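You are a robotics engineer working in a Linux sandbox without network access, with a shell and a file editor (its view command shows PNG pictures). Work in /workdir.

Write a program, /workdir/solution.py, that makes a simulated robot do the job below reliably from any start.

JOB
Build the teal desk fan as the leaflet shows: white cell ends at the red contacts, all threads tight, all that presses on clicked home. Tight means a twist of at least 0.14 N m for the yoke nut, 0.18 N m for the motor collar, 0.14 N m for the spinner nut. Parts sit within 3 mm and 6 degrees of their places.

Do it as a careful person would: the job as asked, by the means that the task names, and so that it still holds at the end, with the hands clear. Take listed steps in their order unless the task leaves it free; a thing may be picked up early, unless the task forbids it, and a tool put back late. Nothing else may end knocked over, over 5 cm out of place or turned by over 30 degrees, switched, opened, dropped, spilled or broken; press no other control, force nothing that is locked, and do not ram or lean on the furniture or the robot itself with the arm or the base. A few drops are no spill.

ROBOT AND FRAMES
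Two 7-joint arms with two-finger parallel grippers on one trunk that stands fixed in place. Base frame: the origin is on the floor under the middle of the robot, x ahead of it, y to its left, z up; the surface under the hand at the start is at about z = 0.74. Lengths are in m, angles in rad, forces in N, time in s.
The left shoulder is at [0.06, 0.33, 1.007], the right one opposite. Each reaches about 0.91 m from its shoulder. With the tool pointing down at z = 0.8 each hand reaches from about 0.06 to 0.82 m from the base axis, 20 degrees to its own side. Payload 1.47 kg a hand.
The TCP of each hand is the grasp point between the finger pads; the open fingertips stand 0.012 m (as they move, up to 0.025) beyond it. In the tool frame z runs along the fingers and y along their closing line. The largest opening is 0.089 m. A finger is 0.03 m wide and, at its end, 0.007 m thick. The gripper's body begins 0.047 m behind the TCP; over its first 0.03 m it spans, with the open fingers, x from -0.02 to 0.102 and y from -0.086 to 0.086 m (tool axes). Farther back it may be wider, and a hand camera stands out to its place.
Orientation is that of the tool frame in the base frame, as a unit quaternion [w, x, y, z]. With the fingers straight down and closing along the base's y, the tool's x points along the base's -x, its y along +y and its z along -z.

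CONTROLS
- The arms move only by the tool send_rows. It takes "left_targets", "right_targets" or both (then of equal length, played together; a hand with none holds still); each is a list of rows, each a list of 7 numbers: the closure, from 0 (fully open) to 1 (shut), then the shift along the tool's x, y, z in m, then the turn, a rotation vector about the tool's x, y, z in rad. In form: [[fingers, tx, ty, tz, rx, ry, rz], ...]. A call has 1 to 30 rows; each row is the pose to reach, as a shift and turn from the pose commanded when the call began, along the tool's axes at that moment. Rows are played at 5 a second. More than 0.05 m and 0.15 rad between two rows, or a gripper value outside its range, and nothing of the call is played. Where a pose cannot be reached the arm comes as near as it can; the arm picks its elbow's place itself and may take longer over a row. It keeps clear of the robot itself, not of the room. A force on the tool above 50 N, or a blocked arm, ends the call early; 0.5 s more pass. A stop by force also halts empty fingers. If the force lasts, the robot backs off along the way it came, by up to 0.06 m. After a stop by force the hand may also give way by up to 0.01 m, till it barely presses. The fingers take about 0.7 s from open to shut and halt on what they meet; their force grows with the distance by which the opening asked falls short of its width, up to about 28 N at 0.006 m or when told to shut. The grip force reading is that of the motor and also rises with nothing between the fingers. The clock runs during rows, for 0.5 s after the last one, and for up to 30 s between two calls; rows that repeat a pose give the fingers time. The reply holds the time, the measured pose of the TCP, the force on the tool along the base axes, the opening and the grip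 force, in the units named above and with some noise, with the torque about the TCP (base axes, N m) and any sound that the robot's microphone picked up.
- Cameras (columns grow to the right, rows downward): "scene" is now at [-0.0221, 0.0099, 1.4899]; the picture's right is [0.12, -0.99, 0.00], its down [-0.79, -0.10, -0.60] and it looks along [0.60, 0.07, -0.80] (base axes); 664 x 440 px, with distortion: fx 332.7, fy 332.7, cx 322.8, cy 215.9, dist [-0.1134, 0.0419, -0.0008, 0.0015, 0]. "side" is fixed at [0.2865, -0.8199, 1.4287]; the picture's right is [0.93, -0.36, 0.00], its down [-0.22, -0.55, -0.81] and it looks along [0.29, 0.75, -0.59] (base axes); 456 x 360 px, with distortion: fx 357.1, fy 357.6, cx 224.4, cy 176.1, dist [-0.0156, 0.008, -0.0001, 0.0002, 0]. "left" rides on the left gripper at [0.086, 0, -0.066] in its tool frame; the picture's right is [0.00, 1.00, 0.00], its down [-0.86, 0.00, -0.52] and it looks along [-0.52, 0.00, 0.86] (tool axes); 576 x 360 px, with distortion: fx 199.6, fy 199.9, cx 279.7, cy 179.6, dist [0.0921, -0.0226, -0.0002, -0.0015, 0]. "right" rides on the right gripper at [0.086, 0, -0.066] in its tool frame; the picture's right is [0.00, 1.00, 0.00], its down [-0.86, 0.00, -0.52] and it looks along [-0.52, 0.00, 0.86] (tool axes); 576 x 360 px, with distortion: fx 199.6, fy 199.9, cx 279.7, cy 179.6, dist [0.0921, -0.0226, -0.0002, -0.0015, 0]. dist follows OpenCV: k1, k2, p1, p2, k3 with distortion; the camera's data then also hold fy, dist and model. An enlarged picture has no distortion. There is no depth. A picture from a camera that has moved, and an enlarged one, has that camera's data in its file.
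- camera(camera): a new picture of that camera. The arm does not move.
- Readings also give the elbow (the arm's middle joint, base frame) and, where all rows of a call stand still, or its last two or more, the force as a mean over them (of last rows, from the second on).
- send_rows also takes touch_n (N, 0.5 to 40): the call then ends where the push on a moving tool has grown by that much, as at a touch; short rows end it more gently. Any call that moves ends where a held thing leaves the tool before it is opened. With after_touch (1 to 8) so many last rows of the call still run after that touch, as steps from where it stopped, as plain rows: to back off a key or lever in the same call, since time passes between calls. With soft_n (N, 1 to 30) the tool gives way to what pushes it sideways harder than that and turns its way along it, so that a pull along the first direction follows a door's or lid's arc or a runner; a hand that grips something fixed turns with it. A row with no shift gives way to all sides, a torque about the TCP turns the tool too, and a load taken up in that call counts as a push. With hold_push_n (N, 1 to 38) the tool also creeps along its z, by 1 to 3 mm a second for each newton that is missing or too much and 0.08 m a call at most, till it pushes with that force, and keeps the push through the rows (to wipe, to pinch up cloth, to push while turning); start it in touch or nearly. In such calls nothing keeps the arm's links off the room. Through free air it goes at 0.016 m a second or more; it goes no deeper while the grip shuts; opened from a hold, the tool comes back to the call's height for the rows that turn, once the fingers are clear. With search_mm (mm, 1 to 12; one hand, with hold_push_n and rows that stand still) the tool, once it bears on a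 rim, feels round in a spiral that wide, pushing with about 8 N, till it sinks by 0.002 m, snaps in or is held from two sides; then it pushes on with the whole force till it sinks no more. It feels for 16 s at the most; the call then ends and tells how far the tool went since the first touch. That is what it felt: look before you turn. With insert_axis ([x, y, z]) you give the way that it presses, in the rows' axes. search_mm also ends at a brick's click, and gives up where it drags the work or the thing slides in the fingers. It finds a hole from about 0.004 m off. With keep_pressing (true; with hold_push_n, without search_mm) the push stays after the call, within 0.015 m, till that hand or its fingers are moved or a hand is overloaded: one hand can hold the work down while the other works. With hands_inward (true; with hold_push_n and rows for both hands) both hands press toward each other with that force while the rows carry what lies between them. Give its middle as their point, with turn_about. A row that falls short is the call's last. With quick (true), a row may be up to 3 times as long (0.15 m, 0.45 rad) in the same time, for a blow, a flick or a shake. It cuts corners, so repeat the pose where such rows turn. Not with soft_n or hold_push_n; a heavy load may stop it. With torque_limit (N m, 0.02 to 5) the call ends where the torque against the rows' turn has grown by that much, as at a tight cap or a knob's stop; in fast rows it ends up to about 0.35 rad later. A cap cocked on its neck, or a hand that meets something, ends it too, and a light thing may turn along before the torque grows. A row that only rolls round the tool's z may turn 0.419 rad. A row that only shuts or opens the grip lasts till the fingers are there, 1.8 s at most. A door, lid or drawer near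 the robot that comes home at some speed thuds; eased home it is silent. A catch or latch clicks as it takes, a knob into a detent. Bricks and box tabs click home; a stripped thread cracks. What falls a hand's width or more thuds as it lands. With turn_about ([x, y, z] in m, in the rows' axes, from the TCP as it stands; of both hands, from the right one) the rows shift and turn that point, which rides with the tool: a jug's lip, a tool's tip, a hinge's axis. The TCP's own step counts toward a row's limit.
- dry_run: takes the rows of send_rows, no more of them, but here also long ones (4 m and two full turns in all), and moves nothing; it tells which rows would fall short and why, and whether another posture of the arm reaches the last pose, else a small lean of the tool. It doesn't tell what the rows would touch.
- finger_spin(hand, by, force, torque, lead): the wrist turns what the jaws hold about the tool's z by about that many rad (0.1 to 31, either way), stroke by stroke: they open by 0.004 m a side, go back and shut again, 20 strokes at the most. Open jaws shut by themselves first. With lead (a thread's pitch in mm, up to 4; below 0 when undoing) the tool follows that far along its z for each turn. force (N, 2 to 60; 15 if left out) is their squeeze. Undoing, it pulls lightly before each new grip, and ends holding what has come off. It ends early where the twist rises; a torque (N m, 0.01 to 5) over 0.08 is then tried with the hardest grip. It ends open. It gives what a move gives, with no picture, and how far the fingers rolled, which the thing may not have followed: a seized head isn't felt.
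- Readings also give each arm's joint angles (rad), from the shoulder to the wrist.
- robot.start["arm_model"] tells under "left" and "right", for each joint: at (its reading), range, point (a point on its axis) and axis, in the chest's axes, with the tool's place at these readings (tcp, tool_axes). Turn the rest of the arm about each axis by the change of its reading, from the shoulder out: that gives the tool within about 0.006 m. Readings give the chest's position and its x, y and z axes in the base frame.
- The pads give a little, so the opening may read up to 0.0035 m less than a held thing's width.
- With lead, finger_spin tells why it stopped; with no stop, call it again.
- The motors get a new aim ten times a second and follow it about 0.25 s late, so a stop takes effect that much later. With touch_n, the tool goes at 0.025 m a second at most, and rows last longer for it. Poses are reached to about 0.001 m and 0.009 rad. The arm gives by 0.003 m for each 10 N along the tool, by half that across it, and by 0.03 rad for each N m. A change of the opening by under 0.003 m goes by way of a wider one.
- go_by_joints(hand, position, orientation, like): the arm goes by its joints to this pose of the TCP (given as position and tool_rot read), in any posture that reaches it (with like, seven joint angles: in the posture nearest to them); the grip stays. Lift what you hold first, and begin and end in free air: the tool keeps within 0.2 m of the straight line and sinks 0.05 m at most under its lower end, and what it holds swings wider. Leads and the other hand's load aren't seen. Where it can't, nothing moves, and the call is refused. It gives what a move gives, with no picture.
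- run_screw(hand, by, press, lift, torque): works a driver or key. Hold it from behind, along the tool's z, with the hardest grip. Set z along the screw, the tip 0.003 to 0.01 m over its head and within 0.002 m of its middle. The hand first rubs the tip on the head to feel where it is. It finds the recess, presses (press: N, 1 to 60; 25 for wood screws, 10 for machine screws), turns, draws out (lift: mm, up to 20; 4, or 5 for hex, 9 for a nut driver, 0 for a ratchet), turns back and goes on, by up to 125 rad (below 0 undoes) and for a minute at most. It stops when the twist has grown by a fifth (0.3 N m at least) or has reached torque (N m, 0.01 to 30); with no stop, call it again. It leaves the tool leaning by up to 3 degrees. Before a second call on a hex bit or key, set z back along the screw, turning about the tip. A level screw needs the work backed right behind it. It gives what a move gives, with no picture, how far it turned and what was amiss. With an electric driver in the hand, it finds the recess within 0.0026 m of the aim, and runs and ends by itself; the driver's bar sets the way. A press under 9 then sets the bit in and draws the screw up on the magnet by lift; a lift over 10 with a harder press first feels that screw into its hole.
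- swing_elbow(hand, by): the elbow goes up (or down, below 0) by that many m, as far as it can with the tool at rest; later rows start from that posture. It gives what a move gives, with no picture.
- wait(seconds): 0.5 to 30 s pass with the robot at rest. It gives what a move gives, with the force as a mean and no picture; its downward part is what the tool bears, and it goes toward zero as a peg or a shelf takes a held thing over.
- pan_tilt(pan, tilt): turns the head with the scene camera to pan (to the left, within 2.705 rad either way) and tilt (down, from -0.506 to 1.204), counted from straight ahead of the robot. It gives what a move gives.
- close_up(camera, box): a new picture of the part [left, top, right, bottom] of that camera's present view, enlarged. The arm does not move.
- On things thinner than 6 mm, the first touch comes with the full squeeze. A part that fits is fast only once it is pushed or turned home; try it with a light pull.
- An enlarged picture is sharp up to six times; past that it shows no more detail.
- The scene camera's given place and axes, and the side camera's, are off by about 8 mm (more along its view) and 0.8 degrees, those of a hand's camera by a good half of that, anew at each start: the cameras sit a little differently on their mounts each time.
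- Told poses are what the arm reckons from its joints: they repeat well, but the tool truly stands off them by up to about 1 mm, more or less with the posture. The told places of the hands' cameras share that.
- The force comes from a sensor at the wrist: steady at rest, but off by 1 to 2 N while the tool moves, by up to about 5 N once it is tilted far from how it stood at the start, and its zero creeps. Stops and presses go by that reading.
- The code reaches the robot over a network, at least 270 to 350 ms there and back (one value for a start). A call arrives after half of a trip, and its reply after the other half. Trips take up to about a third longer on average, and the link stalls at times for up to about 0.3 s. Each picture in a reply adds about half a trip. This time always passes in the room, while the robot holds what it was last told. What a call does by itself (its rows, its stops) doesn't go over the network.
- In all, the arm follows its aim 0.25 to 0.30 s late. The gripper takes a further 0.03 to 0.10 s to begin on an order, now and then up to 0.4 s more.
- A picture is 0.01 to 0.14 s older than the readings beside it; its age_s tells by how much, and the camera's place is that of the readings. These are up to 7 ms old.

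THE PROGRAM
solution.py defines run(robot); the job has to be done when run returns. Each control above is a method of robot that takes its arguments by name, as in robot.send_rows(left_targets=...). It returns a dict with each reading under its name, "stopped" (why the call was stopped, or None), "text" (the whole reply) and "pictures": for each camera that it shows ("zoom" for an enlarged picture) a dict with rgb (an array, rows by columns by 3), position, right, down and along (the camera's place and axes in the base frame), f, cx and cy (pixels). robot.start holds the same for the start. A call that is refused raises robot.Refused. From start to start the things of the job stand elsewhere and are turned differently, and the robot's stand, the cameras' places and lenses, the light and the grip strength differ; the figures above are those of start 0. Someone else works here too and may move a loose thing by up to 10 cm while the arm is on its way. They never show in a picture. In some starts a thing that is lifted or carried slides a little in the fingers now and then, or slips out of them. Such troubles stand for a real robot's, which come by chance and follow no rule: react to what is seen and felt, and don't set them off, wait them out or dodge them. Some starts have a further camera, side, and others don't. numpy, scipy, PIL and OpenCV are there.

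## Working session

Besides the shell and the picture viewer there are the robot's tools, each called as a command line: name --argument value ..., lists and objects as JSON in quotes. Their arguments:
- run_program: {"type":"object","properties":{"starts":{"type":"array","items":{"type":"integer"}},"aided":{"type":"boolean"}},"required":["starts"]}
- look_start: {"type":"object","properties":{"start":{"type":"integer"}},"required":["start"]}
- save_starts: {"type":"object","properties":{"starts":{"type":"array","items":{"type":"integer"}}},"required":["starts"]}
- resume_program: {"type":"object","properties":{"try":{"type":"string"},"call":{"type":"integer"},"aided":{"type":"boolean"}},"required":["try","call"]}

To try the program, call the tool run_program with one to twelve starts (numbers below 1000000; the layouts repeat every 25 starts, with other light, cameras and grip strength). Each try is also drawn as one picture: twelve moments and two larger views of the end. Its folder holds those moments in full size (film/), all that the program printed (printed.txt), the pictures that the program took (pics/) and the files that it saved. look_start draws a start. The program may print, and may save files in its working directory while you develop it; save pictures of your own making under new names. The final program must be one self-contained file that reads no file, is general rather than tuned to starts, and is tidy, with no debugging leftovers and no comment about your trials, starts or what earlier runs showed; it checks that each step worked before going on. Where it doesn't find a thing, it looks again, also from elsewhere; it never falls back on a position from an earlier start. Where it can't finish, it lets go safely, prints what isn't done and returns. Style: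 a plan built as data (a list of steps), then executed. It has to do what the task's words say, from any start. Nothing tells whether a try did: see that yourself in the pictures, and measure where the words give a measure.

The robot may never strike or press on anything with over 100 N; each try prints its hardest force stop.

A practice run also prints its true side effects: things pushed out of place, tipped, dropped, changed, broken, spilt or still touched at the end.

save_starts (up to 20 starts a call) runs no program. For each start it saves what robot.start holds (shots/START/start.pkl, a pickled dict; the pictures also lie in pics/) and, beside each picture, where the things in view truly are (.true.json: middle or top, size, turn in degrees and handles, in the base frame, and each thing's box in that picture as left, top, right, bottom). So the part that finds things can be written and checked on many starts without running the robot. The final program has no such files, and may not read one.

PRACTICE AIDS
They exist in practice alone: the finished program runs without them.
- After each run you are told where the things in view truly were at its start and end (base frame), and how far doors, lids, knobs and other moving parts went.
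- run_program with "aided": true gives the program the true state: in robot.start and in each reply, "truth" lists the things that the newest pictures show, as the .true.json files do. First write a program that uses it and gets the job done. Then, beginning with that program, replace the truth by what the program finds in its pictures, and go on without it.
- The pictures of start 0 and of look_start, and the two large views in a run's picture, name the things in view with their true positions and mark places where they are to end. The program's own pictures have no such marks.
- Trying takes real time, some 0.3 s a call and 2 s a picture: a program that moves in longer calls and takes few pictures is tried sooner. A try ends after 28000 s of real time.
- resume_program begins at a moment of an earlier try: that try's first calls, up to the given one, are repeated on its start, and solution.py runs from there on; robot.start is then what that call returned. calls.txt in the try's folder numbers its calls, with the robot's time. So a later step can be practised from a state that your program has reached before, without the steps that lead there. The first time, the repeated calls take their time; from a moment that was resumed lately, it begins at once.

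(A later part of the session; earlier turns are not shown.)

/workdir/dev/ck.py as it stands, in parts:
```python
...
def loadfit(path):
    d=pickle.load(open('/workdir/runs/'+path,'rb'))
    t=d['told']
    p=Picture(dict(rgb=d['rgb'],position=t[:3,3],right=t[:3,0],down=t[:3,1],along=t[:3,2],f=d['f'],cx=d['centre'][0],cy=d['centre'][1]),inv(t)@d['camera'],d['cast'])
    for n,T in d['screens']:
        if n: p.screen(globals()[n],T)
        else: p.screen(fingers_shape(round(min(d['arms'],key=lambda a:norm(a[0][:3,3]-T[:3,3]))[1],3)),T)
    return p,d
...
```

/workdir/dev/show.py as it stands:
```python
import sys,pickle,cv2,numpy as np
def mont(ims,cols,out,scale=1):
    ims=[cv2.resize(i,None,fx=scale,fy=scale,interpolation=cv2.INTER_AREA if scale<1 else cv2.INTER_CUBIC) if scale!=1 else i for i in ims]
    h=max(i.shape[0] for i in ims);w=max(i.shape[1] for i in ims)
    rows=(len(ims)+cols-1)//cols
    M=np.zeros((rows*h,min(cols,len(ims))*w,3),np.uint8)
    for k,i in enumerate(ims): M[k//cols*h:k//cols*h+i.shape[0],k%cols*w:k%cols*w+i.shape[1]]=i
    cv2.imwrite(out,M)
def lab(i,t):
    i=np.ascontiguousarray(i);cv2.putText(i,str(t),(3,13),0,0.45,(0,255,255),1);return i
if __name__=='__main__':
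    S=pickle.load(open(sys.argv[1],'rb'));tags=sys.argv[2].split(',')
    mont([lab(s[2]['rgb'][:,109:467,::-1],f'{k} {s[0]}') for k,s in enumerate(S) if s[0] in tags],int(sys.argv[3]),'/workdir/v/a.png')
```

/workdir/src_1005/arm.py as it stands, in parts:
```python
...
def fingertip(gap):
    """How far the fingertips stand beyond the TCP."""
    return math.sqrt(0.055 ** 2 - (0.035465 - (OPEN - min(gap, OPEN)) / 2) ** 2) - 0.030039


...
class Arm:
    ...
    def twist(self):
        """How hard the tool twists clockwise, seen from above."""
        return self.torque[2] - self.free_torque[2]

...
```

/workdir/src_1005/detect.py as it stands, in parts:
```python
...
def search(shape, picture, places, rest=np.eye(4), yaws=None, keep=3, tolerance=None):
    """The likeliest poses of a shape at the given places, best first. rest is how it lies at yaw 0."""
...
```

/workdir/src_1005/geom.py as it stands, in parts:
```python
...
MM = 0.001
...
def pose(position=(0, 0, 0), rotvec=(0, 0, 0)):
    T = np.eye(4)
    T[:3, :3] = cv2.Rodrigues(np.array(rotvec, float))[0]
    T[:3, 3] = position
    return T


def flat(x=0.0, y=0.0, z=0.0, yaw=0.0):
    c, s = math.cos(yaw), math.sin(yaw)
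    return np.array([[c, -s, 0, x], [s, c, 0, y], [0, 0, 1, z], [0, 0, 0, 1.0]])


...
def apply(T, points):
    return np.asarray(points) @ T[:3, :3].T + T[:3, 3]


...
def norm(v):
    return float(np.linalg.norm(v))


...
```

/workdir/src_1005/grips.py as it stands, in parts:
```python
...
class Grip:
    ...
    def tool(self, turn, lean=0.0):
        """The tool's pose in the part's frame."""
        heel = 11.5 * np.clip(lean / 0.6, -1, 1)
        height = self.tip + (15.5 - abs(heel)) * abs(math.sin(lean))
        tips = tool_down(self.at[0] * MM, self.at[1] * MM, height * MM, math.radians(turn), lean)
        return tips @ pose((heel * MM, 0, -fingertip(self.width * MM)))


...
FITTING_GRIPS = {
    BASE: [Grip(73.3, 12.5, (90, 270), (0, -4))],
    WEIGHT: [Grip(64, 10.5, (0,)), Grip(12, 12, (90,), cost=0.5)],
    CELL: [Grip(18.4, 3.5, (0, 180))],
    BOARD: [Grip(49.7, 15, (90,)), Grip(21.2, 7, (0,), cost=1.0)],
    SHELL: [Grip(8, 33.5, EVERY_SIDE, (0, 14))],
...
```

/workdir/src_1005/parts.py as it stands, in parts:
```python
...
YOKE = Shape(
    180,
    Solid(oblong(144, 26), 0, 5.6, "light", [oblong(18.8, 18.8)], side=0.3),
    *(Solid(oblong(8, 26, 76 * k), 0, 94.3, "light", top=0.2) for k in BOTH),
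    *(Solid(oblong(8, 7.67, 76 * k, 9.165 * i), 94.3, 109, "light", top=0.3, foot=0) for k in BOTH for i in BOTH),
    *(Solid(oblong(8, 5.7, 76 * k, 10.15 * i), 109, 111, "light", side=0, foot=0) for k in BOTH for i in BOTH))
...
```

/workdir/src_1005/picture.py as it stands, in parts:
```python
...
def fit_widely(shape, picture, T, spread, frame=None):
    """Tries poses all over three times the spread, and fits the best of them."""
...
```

```bash
cd /workdir/dev; cat > yokes.py <<'E'
import sys,glob,re; A=sys.argv[1:]; sys.argv=sys.argv[:1]
from ck import *
def cases():
    for d in sorted(glob.glob('/workdir/runs/03[346]_start*')):
        log=open(d+'/log.txt').read(); m=re.search(r'=== STEP \d+ yoke \n(.*?)=== STEP',log,re.S)
        if not m: continue
        L=m.group(1).split('\n'); ai=[i for i,l in enumerate(L) if '] after yoke' in l]
        if not ai: continue
        L=L[:ai[0]]
        held=[i for i,l in enumerate(L) if '] held yoke' in l]; shut=[i for i,l in enumerate(L) if '] shut yoke' in l][-1]
        first=[i for i in held if i>shut][0]
        h=[l for l in L if '] height' in l][-1]; call=int(h[1:].split()[0]); height=float(h.split()[-1])
        run=d.split('/')[-1]; num=lambda l:int(l.split('#')[-1])
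        _,last=loadfit(f'{run}/fits/{num(L[held[-1]]):03d}.pkl'); _,aft=loadfit(f'{run}/fits/{num([l for l in L if "locate yoke" in l][-1]):03d}.pkl')
        pic,dd=loadfit(f'{run}/fits/{num(L[first]):03d}.pkl')
        k=int(np.argmin([norm(a[0][:3,3]-dd['pose'][:3,3]) for a in dd['arms']])); side=('left','right')[k]
        blk=re.search(r'\n\[%d\] .*?(?=\n\[\d+\] )'%call,open(d+'/replies.txt').read(),re.S).group(0)
        pos=eval(re.search(side+r'_position: (.*)',blk).group(1)); w,*xyz=eval(re.search(side+r'_tool_rot: (.*)',blk).group(1))
        seat=pose(pos,Rotation.from_quat([*xyz,w]).as_rotvec())
        hold_last=inv(last['arms'][k][0])@last['pose']
        seat[2,3]=aft['pose'][2,3]+hold_last[2,3]+height*MM
        true=apply(inv(seat),aft['pose'][:3,3])
        hand=dd['arms'][k][0]; felt=inv(hand)@dd['pose']
        nominal=min((inv(FITTING_GRIPS[YOKE][0].tool(t))@flat(yaw=y) for t in (90,270) for y in (0,math.pi)),key=lambda T:norm(twist(inv(T)@felt)*(1,1,1,.1,.1,.1)))
        yield run,side,pic,hand,nominal,felt,true,sum('] lower' in l for l in L[shut:]),L[first].split()[4]
if __name__=='__main__':
    E=[]
    for run,side,pic,hand,nominal,felt,true,n,kind in cases():
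        pads=hand@pose((0,0,fingertip(8*MM)-5*MM)); T=hand@nominal
        out=[nominal[:3,3]-true,felt[:3,3]-true]; ag=[]
        for spread in ((2*MM,.6*MM,2*MM,.02,.02,.01),(1*MM,.3*MM,.5*MM,.015,.01,.005)):
            s=fit_widely(YOKE,pic,T,spread,pads); out.append((inv(hand)@s.pose)[:3,3]-true); ag.append((round(s.agreement,2),(s.values*1000).round(1).tolist()))
        E.append(out); print(run[2:],side[0],n,kind,*[(o*1000).round(1) for o in out],ag[0],flush=True)
    E=np.array(E)*1000; print('median',np.median(E,0).round(2).tolist()); print('mad',(1.48*np.median(np.abs(E-np.median(E,0)),0)).round(2).tolist()); print('std',E.std(0).round(2).tolist())
E
python yokes.py
```

```text
3_start100 r 1 firm [ 0.2 -0.5  0.9] [ 0.3  0.  -0.1] [ 0.4 -0.2 -0.3] [ 0.4 -0.1 -0.2] (0.91, [1.1, 0.6, -1.4, 3.1, -9.7, 1.8])
3_start101 r 1 firm [0.1 0.3 0.1] [ 1.1  1.2 -0.8] [ 1.3  1.  -1.2] [ 1.2  0.9 -1.1] (0.89, [2.2, 1.1, -0.9, 6.0, -8.6, -5.0])
3_start102 r 1 firm [-1.   0.2  0.4] [ 0.4  1.  -0.1] [ 0.5  0.9 -0.3] [ 0.4  0.8 -0.2] (0.88, [2.1, 1.0, -0.3, 4.6, -6.6, -2.2])
3_start103 r 2 firm [-0.8  0.1  0.9] [ 0.2  0.5 -0.6] [ 0.4  0.6 -1.1] [ 0.3  0.4 -0.8] (0.86, [2.3, 0.9, -1.5, 5.6, -13.1, -2.9])
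3_start104 r 2 firm [ 0.4 -0.3  0.7] [ 0.4  0.5 -0.5] [ 0.5  0.4 -0.9] [ 0.5  0.4 -0.8] (0.89, [0.6, 1.1, -1.2, 5.8, -11.9, 5.6])
3_start105 r 1 firm [-1.2 -0.5 -0.3] [ 1.2 -0.5 -0.8] [ 1.3 -0.7 -1.1] [ 1.3 -0.7 -1. ] (0.9, [3.2, 0.2, -1.2, 4.8, -13.1, -4.3])
3_start107 r 1 firm [-0.3 -0.4  0.7] [ 1.1  0.1 -0.2] [ 1.2 -0.  -0.5] [ 1.2 -0.1 -0.4] (0.88, [2.2, 1.0, -0.5, 9.0, -10.9, 1.3])
3_start108 r 1 firm [-0.2  0.3  0.3] [ 0.5  0.5 -0.7] [ 0.5  0.6 -0.9] [ 0.5  0.5 -0.8] (0.92, [1.2, 0.4, -0.9, 2.7, -9.8, 3.7])
3_start109 r 1 firm [ 0.2 -0.3  0.4] [ 0.2  0.2 -0.1] [ 0.3 -0.1 -0.4] [ 0.3  0.  -0.3] (0.89, [1.2, 0.2, -0.8, -0.3, -15.4, -1.9])
3_start110 r 1 firm [-0.1  0.5  0. ] [ 0.3  1.3 -0.5] [ 0.5  1.3 -1.2] [ 0.4  1.2 -0.9] (0.86, [1.7, 1.0, -1.0, 2.9, -8.8, -4.9])
3_start111 r 1 firm [-0.1 -1.1  0.7] [ 0.7 -0.9 -0.2] [ 0.7 -1.  -0.3] [ 0.7 -1.  -0.2] (0.91, [1.4, 0.3, -1.2, 2.3, -6.4, 1.0])
4_start112 r 1 firm [-0.5 -0.3  0.4] [ 0.8 -0.1 -0.3] [ 0.8 -0.3 -0.5] [ 0.8 -0.3 -0.4] (0.91, [1.6, 0.1, -1.1, 2.2, -9.1, -4.1])
4_start113 r 2 firm [ 0.3 -0.1  0. ] [-0.6  0.5 -0.7] [-0.3  0.5 -1.2] [-0.4  0.4 -1.1] (0.87, [0.3, 0.8, -1.0, 2.6, -10.5, -3.4])
4_start114 r 1 firm [-0.4 -1.  -0.1] [ 1.4 -0.6 -0.8] [ 1.5 -0.7 -1.1] [ 1.4 -0.8 -1. ] (0.87, [2.2, 0.6, -0.7, 4.9, -7.3, 2.2])
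4_start115 r 1 firm [-0.4 -0.3  0.4] [ 0.4 -0.2 -0.3] [ 0.5 -0.2 -0.7] [ 0.5 -0.3 -0.5] (0.88, [1.4, 0.2, -1.0, 1.5, -10.1, 3.7])
4_start116 r 1 firm [ 0.2 -0.  -0.4] [ 1.2  0.8 -0.5] [ 1.3  0.5 -0.7] [ 1.3  0.5 -0.7] (0.9, [2.1, 1.0, -0.9, 6.5, -8.4, 4.1])
4_start117 r 1 firm [-1.6 -0.1  0.1] [ 0.9 -0.3 -0.2] [ 0.9 -0.4 -0.3] [ 0.9 -0.5 -0.3] (0.87, [2.9, -0.1, -0.2, 2.7, -4.7, -0.6])
4_start118 r 1 firm [-0.6 -0.4 -0.1] [ 1.   0.3 -0.4] [ 1.1 -0.1 -0.6] [ 1.1 -0.  -0.5] (0.9, [2.1, 0.8, -1.0, 6.7, -6.4, -1.6])
4_start119 r 1 firm [-0.5 -0.4  0.9] [-0.1  0.  -0.9] [ 0.7 -0.4 -2.7] [ 0.6 -0.5 -2.3] (0.89, [2.0, 0.6, -3.0, 7.8, -10.9, -0.5])
4_start120 r 1 firm [-0.8 -0.3  0.6] [-0.1 -0.1 -0.6] [ 0.2 -0.1 -1.1] [ 0.1 -0.2 -1. ] (0.87, [1.3, 0.4, -1.5, 2.7, -5.6, 1.6])
4_start121 r 1 firm [-0.4  0.1 -3.2] [ 0.6  0.1 -2. ] [ 0.1  0.  -0.9] [ 0.2 -0.1 -1. ] (0.89, [0.6, 0.3, 1.9, 5.8, -3.2, -2.4])
4_start122 r 1 firm [-0.4 -0.5  0.2] [0.3 0.3 0.1] [ 0.5 -0.1 -0.2] [ 0.4 -0.1 -0.1] (0.89, [2.3, 1.1, -1.1, 9.3, -16.9, 2.8])
4_start123 r 1 firm [-0.8 -0.1  0.3] [ 0.2  0.3 -0.8] [ 0.5  0.4 -1.2] [ 0.3  0.3 -1.1] (0.88, [1.8, 0.6, -1.4, 2.6, -8.7, 1.6])
6_start113 r 1 firm [ 0.2 -0.4  0.4] [-0.4  0.2 -0.7] [-0.2  0.2 -1.1] [-0.3  0.1 -1. ] (0.88, [0.8, 0.9, -1.2, 4.3, -14.4, -2.8])
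6_start118 r 1 firm [-0.3 -0.4  0.3] [ 1.2 -0.  -0.5] [ 1.3 -0.2 -0.6] [ 1.2 -0.2 -0.5] (0.89, [2.2, 0.6, -1.4, 5.7, -10.1, -1.2])
6_start119 r 7 SUNK [-1.4 -0.6  2. ] [ 0.2  0.  -2.4] [-0.2 -0.3 -1.8] [-0.2 -0.4 -1.6] (0.88, [2.0, 0.9, -3.1, 8.8, -11.4, 0.3])
6_start124 r 1 firm [-0.4  0.6  0.1] [ 0.4  1.4 -1. ] [ 0.7  1.4 -1.7] [ 0.6  1.3 -1.5] (0.88, [2.3, 1.2, -1.3, 5.2, -12.1, -4.2])
6_start125 r 1 firm [-0.8 -0.8  0.3] [ 0.7 -0.7 -0.3] [ 0.7 -1.  -0.5] [ 0.7 -0.9 -0.4] (0.93, [2.2, 0.3, -1.2, 5.7, -9.5, 0.6])
6_start126 r 1 firm [-0.9 -0.1  0.9] [-0.1  0.1 -0.6] [ 0.1  0.1 -1.1] [ 0.  0. -1.] (0.87, [1.6, 0.6, -1.6, 6.2, -11.8, 2.4])
6_start127 r 1 firm [-1.3  0.1  0.4] [ 1.  -0.1 -0.2] [ 1.1 -0.  -0.3] [ 1.  -0.1 -0.2] (0.87, [3.1, 0.1, -0.6, 2.7, -7.7, -2.6])
6_start128 r 1 firm [ 0.  -0.3  0.2] [ 0.3  0.  -1. ] [ 0.5 -0.1 -1.4] [ 0.5 -0.1 -1.3] (0.88, [0.9, 0.8, -1.1, 7.5, -7.6, 1.9])
6_start129 r 1 firm [-1.2 -0.   0.6] [ 1.   0.8 -0.9] [ 1.1  0.6 -1.3] [ 1.   0.5 -1.1] (0.87, [3.1, 1.1, -1.3, 7.3, -12.0, 1.0])
6_start130 r 1 firm [-1.1 -0.8  0.4] [ 1.2 -0.2 -0.2] [ 1.4 -0.5 -0.6] [ 1.3 -0.4 -0.5] (0.89, [3.0, 0.4, -1.1, 1.4, -6.3, 0.2])
6_start131 r 2 firm [-0.2 -0.2  0.1] [-0.4  0.1 -0.7] [-0.2 -0.1 -1.2] [-0.2 -0.1 -1.2] (0.86, [0.9, 0.4, -1.0, 4.2, -9.2, -2.6])
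6_start132 r 1 firm [ 0.  -0.4  0.7] [ 0.1  0.  -0.6] [ 0.3  0.1 -1.1] [ 0.2 -0.  -0.9] (0.88, [1.2, 0.8, -1.5, 3.7, -12.0, -0.8])
median [[-0.42, -0.3, 0.38], [0.38, 0.09, -0.55], [0.53, -0.05, -0.92], [0.47, -0.06, -0.84]]
mad [[0.6, 0.34, 0.45], [0.55, 0.34, 0.39], [0.52, 0.49, 0.47], [0.47, 0.52, 0.44]]
std [[0.52, 0.38, 0.74], [0.51, 0.52, 0.48], [0.49, 0.57, 0.51], [0.49, 0.54, 0.47]]
```

```bash
cd /workdir/runs; for s in 113 124 125; do echo == $s; awk '/=== STEP 5/{p=1} /=== STEP 7/{p=0} p' 036_start$s/log.txt | grep -E "shut|spot cell|triang|last look|TROUBLE|spot rack" | cut -c1-150 | tail -n +4| head -24; done; for s in 113 129; do echo == $s; awk '/=== STEP 16/{p=1} /=== STEP 17/{p=0} p' 036_start$s/log.txt | grep -E "held|locate|press|lower|NOT HOME" | cut -c1-100; done
```

```text
== 113
[169 314s] spot cell2 0.72 #41
[169 314s] spot rack 0.82 #42
[171 316s] triangulate cell2 0.84 [585.86 -68.63 748.63] 0.00 #43
[174 320s] last look cell2 0.90 1.00 [-0.26 -0.62  0.    0.    0.    6.13] #44
[176 324s] shut cell2 26.00 18.40 [0.  0.  0.1] None 
[177 326s] TROUBLE the fingers did not get the cell2  
[181 333s] spot cell2 0.60 #45
[183 335s] triangulate cell2 0.91 [593.28 -68.09 747.17] 0.03 #48
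[186 340s] last look cell2 0.93 1.00 [ 0.3   0.25  0.    0.    0.   -4.84] #49
[187 343s] shut cell2 21.70 18.40 [-0.4 -0.2  0.9] stopped in row 1 (right hand): the force on the tool changed by as much as was asked; the commanded
[188 345s] TROUBLE the fingers did not get the cell2  
[192 352s] spot cell2 0.63 #50
[194 354s] triangulate cell2 0.88 [593.78 -68.92 747.17] 0.03 #53
[197 358s] last look cell2 0.94 1.00 [ 0.28  0.67  0.    0.    0.   -4.05] #54
[198 361s] shut cell2 21.70 18.40 [-0.3 -0.1  1.4] stopped in row 1 (left hand): the force on the tool changed by as much as was asked; the commanded 
[199 363s] TROUBLE the fingers did not get the cell2  
[203 371s] spot cell2 0.72 #55
[205 374s] triangulate cell2 0.87 [593.51 -69.28 746.45] 0.01 #56
[208 379s] last look cell2 0.86 1.00 [-0.37 -0.05  0.    0.    0.    3.11] #57
[209 381s] shut cell2 20.80 18.40 [-0.6 -0.1  1.2] stopped in row 1 (left hand): the force on the tool changed by as much as was asked; the commanded 
[210 383s] TROUBLE the fingers did not get the cell2  
[214 391s] spot cell2 0.67 #58
[216 394s] triangulate cell2 0.91 [594.32 -68.09 746.97] 0.03 #61
[219 399s] last look cell2 0.93 1.00 [-0.09  0.19  0.    0.    0.   -6.64] #62
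== 124
[151 279s] spot cell2 0.69 #37
[151 279s] spot rack 0.84 #38
[153 281s] triangulate cell2 0.86 [ 523.58 -170.46  746.73] 0.02 #39
[156 286s] last look cell2 0.81 1.00 [-0.11  0.01  0.    0.    0.    1.72] #40
[157 289s] shut cell2 21.20 18.40 [-0.1  0.   2. ] stopped in row 1 (right hand): the force on the tool changed by as much as was asked; the commanded
[158 291s] TROUBLE the fingers did not get the cell2  
[162 299s] spot cell2 0.59 #41
[164 301s] triangulate cell2 0.86 [ 522.08 -168.97  746.3 ] 0.01 #42
[167 306s] last look cell2 0.91 1.00 [-0.19  0.26  0.    0.    0.   -4.31] #43
[169 310s] shut cell2 18.00 18.40 [-0.1  0.3  0.4] None 
== 125
[153 276s] spot cell2 0.69 #39
[153 276s] spot rack 0.84 #40
[155 278s] triangulate cell2 0.86 [ 633.54 -239.89  746.98] 0.02 #41
[158 282s] last look cell2 0.85 1.00 [ 0.49 -0.26  0.    0.    0.    3.83] #42
[159 285s] shut cell2 21.50 18.40 [0.1 0.2 0.6] stopped in row 1 (right hand): the force on the tool changed by as much as was asked; the commanded po
[160 287s] TROUBLE the fingers did not get the cell2  
[164 293s] spot cell2 0.68 #43
[166 295s] triangulate cell2 0.84 [ 632.82 -240.04  746.1 ] 0.02 #44
[169 300s] last look cell2 0.83 1.00 [ 0.19 -0.02  0.    0.    0.    3.9 ] #45
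[170 302s] shut cell2 21.20 18.40 [0.2 0.3 0.7] stopped in row 1 (right hand): the force on the tool changed by as much as was asked; the commanded po
[171 304s] TROUBLE the fingers did not get the cell2  
[175 311s] spot cell2 0.65 #46
[177 313s] triangulate cell2 0.82 [ 632.83 -240.63  744.73] 0.02 #49
[180 318s] last look cell2 0.94 1.00 [-0.28  0.43  0.    0.    0.    3.71] #50
[182 322s] shut cell2 18.00 18.40 [0.1 0.2 0.6] None 
[192 336s] spot cell2 0.92 #52
[194 339s] last look cell2 0.87 1.00 [-0.48 -0.12  0.    0.    0.    1.52] #53
[196 343s] shut cell2 18.00 18.40 [ 0.5  0.4 -0.2] None 
== 113
[553 974s] held motor firm 0.80 0.81 0.78 [-0.38  0.91 -0.12  0.14 -1.89 -0.43] #123
[554 974s] locate drum 0.75 0.70 [ 0.32  1.24  0.    0.    0.   -0.  ] 9.87 #124
[556 980s] lower [ 0.71  0.8  16.22] [0.  0.1 0.5] [] stopped in row 5 (right hand): the force on th
[557 981s] press 15.40 [ 0.71  0.3  16.02] [-0.3  0.5  1.5] [] 
[558 982s] press 14.50 [ 0.61 -0.1  15.92] [-0.2  0.1  2.7] [] 
[559 983s] press 13.48 [ 0.51 -0.1  15.92] [ 0.4 -0.3  4. ] [] 
[559 983s] NOT HOME 15.92 [] 
[562 986s] held motor firm 0.83 0.83 0.85 [ 0.18  0.01 -0.13  0.09 -1.36 -0.36] #125
[563 986s] locate drum 0.74 0.68 [ 0.13  0.41  0.    0.    0.   -0.  ] 9.91 #126
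[565 992s] lower [0.5  0.12 2.64] [ 0.1  0.4 -0.7] [] None 
[566 993s] press 1.50 [0.3  0.02 1.04] [ 0.2  0.1 -0.3] [] 
[567 994s] press 0.78 [0.4  0.12 1.04] [ 0.2  0.2 -0.3] [] 
[568 995s] press 0.06 [0.3  0.02 0.64] [ 0.1  0.2 -0.6] [] 
[569 996s] press -0.64 [0.3  0.12 0.64] [0.  0.1 1.8] [] 
[570 997s] press -1.57 [0.4  0.22 0.54] [-0.3 -0.2  4.1] [] 
[574 1002s] locate motor 0.84 0.94 [-0.58 -0.65  0.    0.    0.   -0.  ] 11.61 #127
== 129
[491 850s] held motor firm 0.72 0.72 0.81 [-0.18  1.39  0.22  0.37  0.08 -0.67] #106
[492 850s] locate drum 0.66 0.67 [ 1.03  0.87  0.    0.    0.   -0.  ] 10.47 #107
[494 855s] lower [ 0.9   0.22 15.68] [-0.8 -0.6  1.1] [] stopped in row 6 (right hand): the force on
[495 856s] press 14.83 [ 1.    0.22 15.58] [-0.7 -0.4  2.3] [] 
[496 857s] press 13.86 [ 1.1   0.22 15.58] [-1.  -1.1  4. ] [] 
[496 857s] NOT HOME 15.58 [] 
[499 859s] held motor firm 0.72 0.72 0.80 [-0.17  0.03  0.13  0.3   0.16 -0.38] #108
[500 859s] locate drum 0.69 0.67 [0.21 0.44 0.   0.   0.   0.  ] 10.20 #109
[502 864s] lower [ 0.89 -0.07 15.65] [-0.7 -0.7  1.1] [] stopped in row 7 (right hand): the force on
[503 865s] press 14.83 [ 0.89 -0.07 15.55] [-0.7 -0.5  2.1] [] 
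[504 866s] press 13.92 [ 0.79  0.03 15.45] [-0.6 -0.3  2.7] [] 
[505 867s] press 12.95 [ 0.99  0.03 15.45] [-0.8 -0.7  4.1] [] 
[505 867s] NOT HOME 15.45 [] 
[508 871s] held motor firm 0.73 0.74 0.81 [-0.15  0.    0.14  0.29  0.07 -0.3 ] #110
[509 871s] locate drum 0.66 0.67 [-0.25  0.19  0.    0.    0.    0.  ] 8.95 #111
[511 876s] lower [ 0.45 -0.25 14.42] [-0.5 -0.3 -0.5] [] stopped in row 7 (right hand): the force on
[512 877s] press 13.72 [ 0.45 -0.05 13.22] [-0.7 -0.3 -0.2] [] 
[513 878s] press 13.00 [ 0.45 -0.05 13.12] [-0.5 -0.1 -0.1] [] 
[514 879s] press 12.27 [ 0.15  0.15 11.82] [-0.6  0.  -0.4] [] 
[515 880s] press 11.57 [ 0.05  0.15 11.62] [-0.5 -0.3 -0.3] [] 
[516 882s] press 10.86 [ 0.05  0.05 11.32] [-0.4 -0.1 -0.2] [] 
[517 882s] press 10.14 [ 0.15 -0.35  9.82] [-0.6 -0.3 -0.6] [] 
[518 884s] press 9.44 [ 0.15 -0.25  9.82] [-0.5 -0.3 -0.1] [] 
[519 885s] press 8.71 [ 0.25 -0.25  8.32] [-0.6  0.  -0.5] [] 
[520 886s] press 8.01 [ 0.25 -0.25  8.32] [-0.5  0.1 -0.6] [] 
[521 887s] press 7.31 [ 0.15 -0.25  7.92] [-0.5  0.1 -0.3] [] 
[522 888s] press 6.60 [ 0.15 -0.35  6.22] [-0.5 -0.1 -0.5] [] 
[523 889s] press 5.90 [ 0.15 -0.35  6.52] [-0.5 -0.2 -0.6] [] 
[524 890s] press 5.20 [ 0.25 -0.15  4.92] [-0.4  0.2 -0.6] [] 
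[525 891s] press 4.50 [ 0.25 -0.15  4.92] [-0.4  0.  -0.6] [] 
[526 892s] press 3.80 [-0.05 -0.35  3.32] [-0.4 -0.2 -0.6] [] 
[527 894s] press 3.10 [-0.05 -0.25  3.62] [-0.6 -0.2 -0.4] [] 
[528 894s] press 2.40 [ 0.15 -0.45  2.22] [-0.7 -0.1 -0.3] [] 
[529 896s] press 1.69 [ 0.15 -0.35  2.22] [-0.7  0.1 -0.4] [] 
[530 897s] press 0.99 [ 0.05 -0.35  0.52] [-0.6  0.  -0.3] [] 
[531 898s] press 0.28 [ 0.15 -0.35  0.82] [-0.4  0.  -0.4] [] 
[532 899s] press -0.42 [ 0.05 -0.45 -0.18] [-0.6  0.3  0.4] [] 
[533 900s] press -1.20 [ 0.15 -0.45 -0.18] [-0.8 -0.3  2.3] [] 
[534 901s] press -2.17 [ 0.15 -0.35 -0.28] [-1.1 -0.5  4.1] [] 
[538 906s] locate motor 0.83 0.93 [-0.87  0.42  0.    0.    0.    0.  ] 10.86 #112
```

```bash
cd /workdir; ls; ls src dev; wc -l src/*.py; diff -rq src src_1005; ls runs | tail -15
```

```text
dev
pics
runs
shots
solution.py
src
src_0148
src_0320
src_0515
src_0815
src_0910
src_1005
start0
v
dev:
around.py
base.py
build.py
cal3.pkl
calls.py
chroma.py
ck.py
crop.py
d1.py
d2.py
d3.py
d4.py
ends.py
hooks.py
kin.py
lay.py
layouts.pkl
leaf.py
lib.py
meas.py
mklay.py
mont.py
offers.py
px.py
rect.py
rep.py
room.py
servo.py
show.py
sim.py
sim2.py
sounds.py
sub.py
t.py
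t1.py
tab.py
tcal.py
tcal2.py
tclip.py
tdet.py
tends.py
tfind.py
tgrasp.py
theld.py
tik.py
tlast.py
trefused.py
tright.py
tsurvey.py
tune.py
x1.py
x2.py
x_drop.py
x_flip.py
x_hand.py
x_map.py
x_pop.py
x_reach.py
x_touch.py
x_under.py
xlib.py
yokes.py

src:
arm.py
builder.py
detect.py
eyes.py
geom.py
grips.py
handler.py
parts.py
picture.py
shape.py
world.py
   247 src/arm.py
   452 src/builder.py
   303 src/detect.py
   285 src/eyes.py
   103 src/geom.py
   156 src/grips.py
   455 src/handler.py
   147 src/parts.py
   200 src/picture.py
   210 src/shape.py
   162 src/world.py
  2720 total
035_start115
035_start116
035_start119
036_start113
036_start118
036_start119
036_start124
036_start125
036_start126
036_start127
036_start128
036_start129
036_start130
036_start131
036_start132
```

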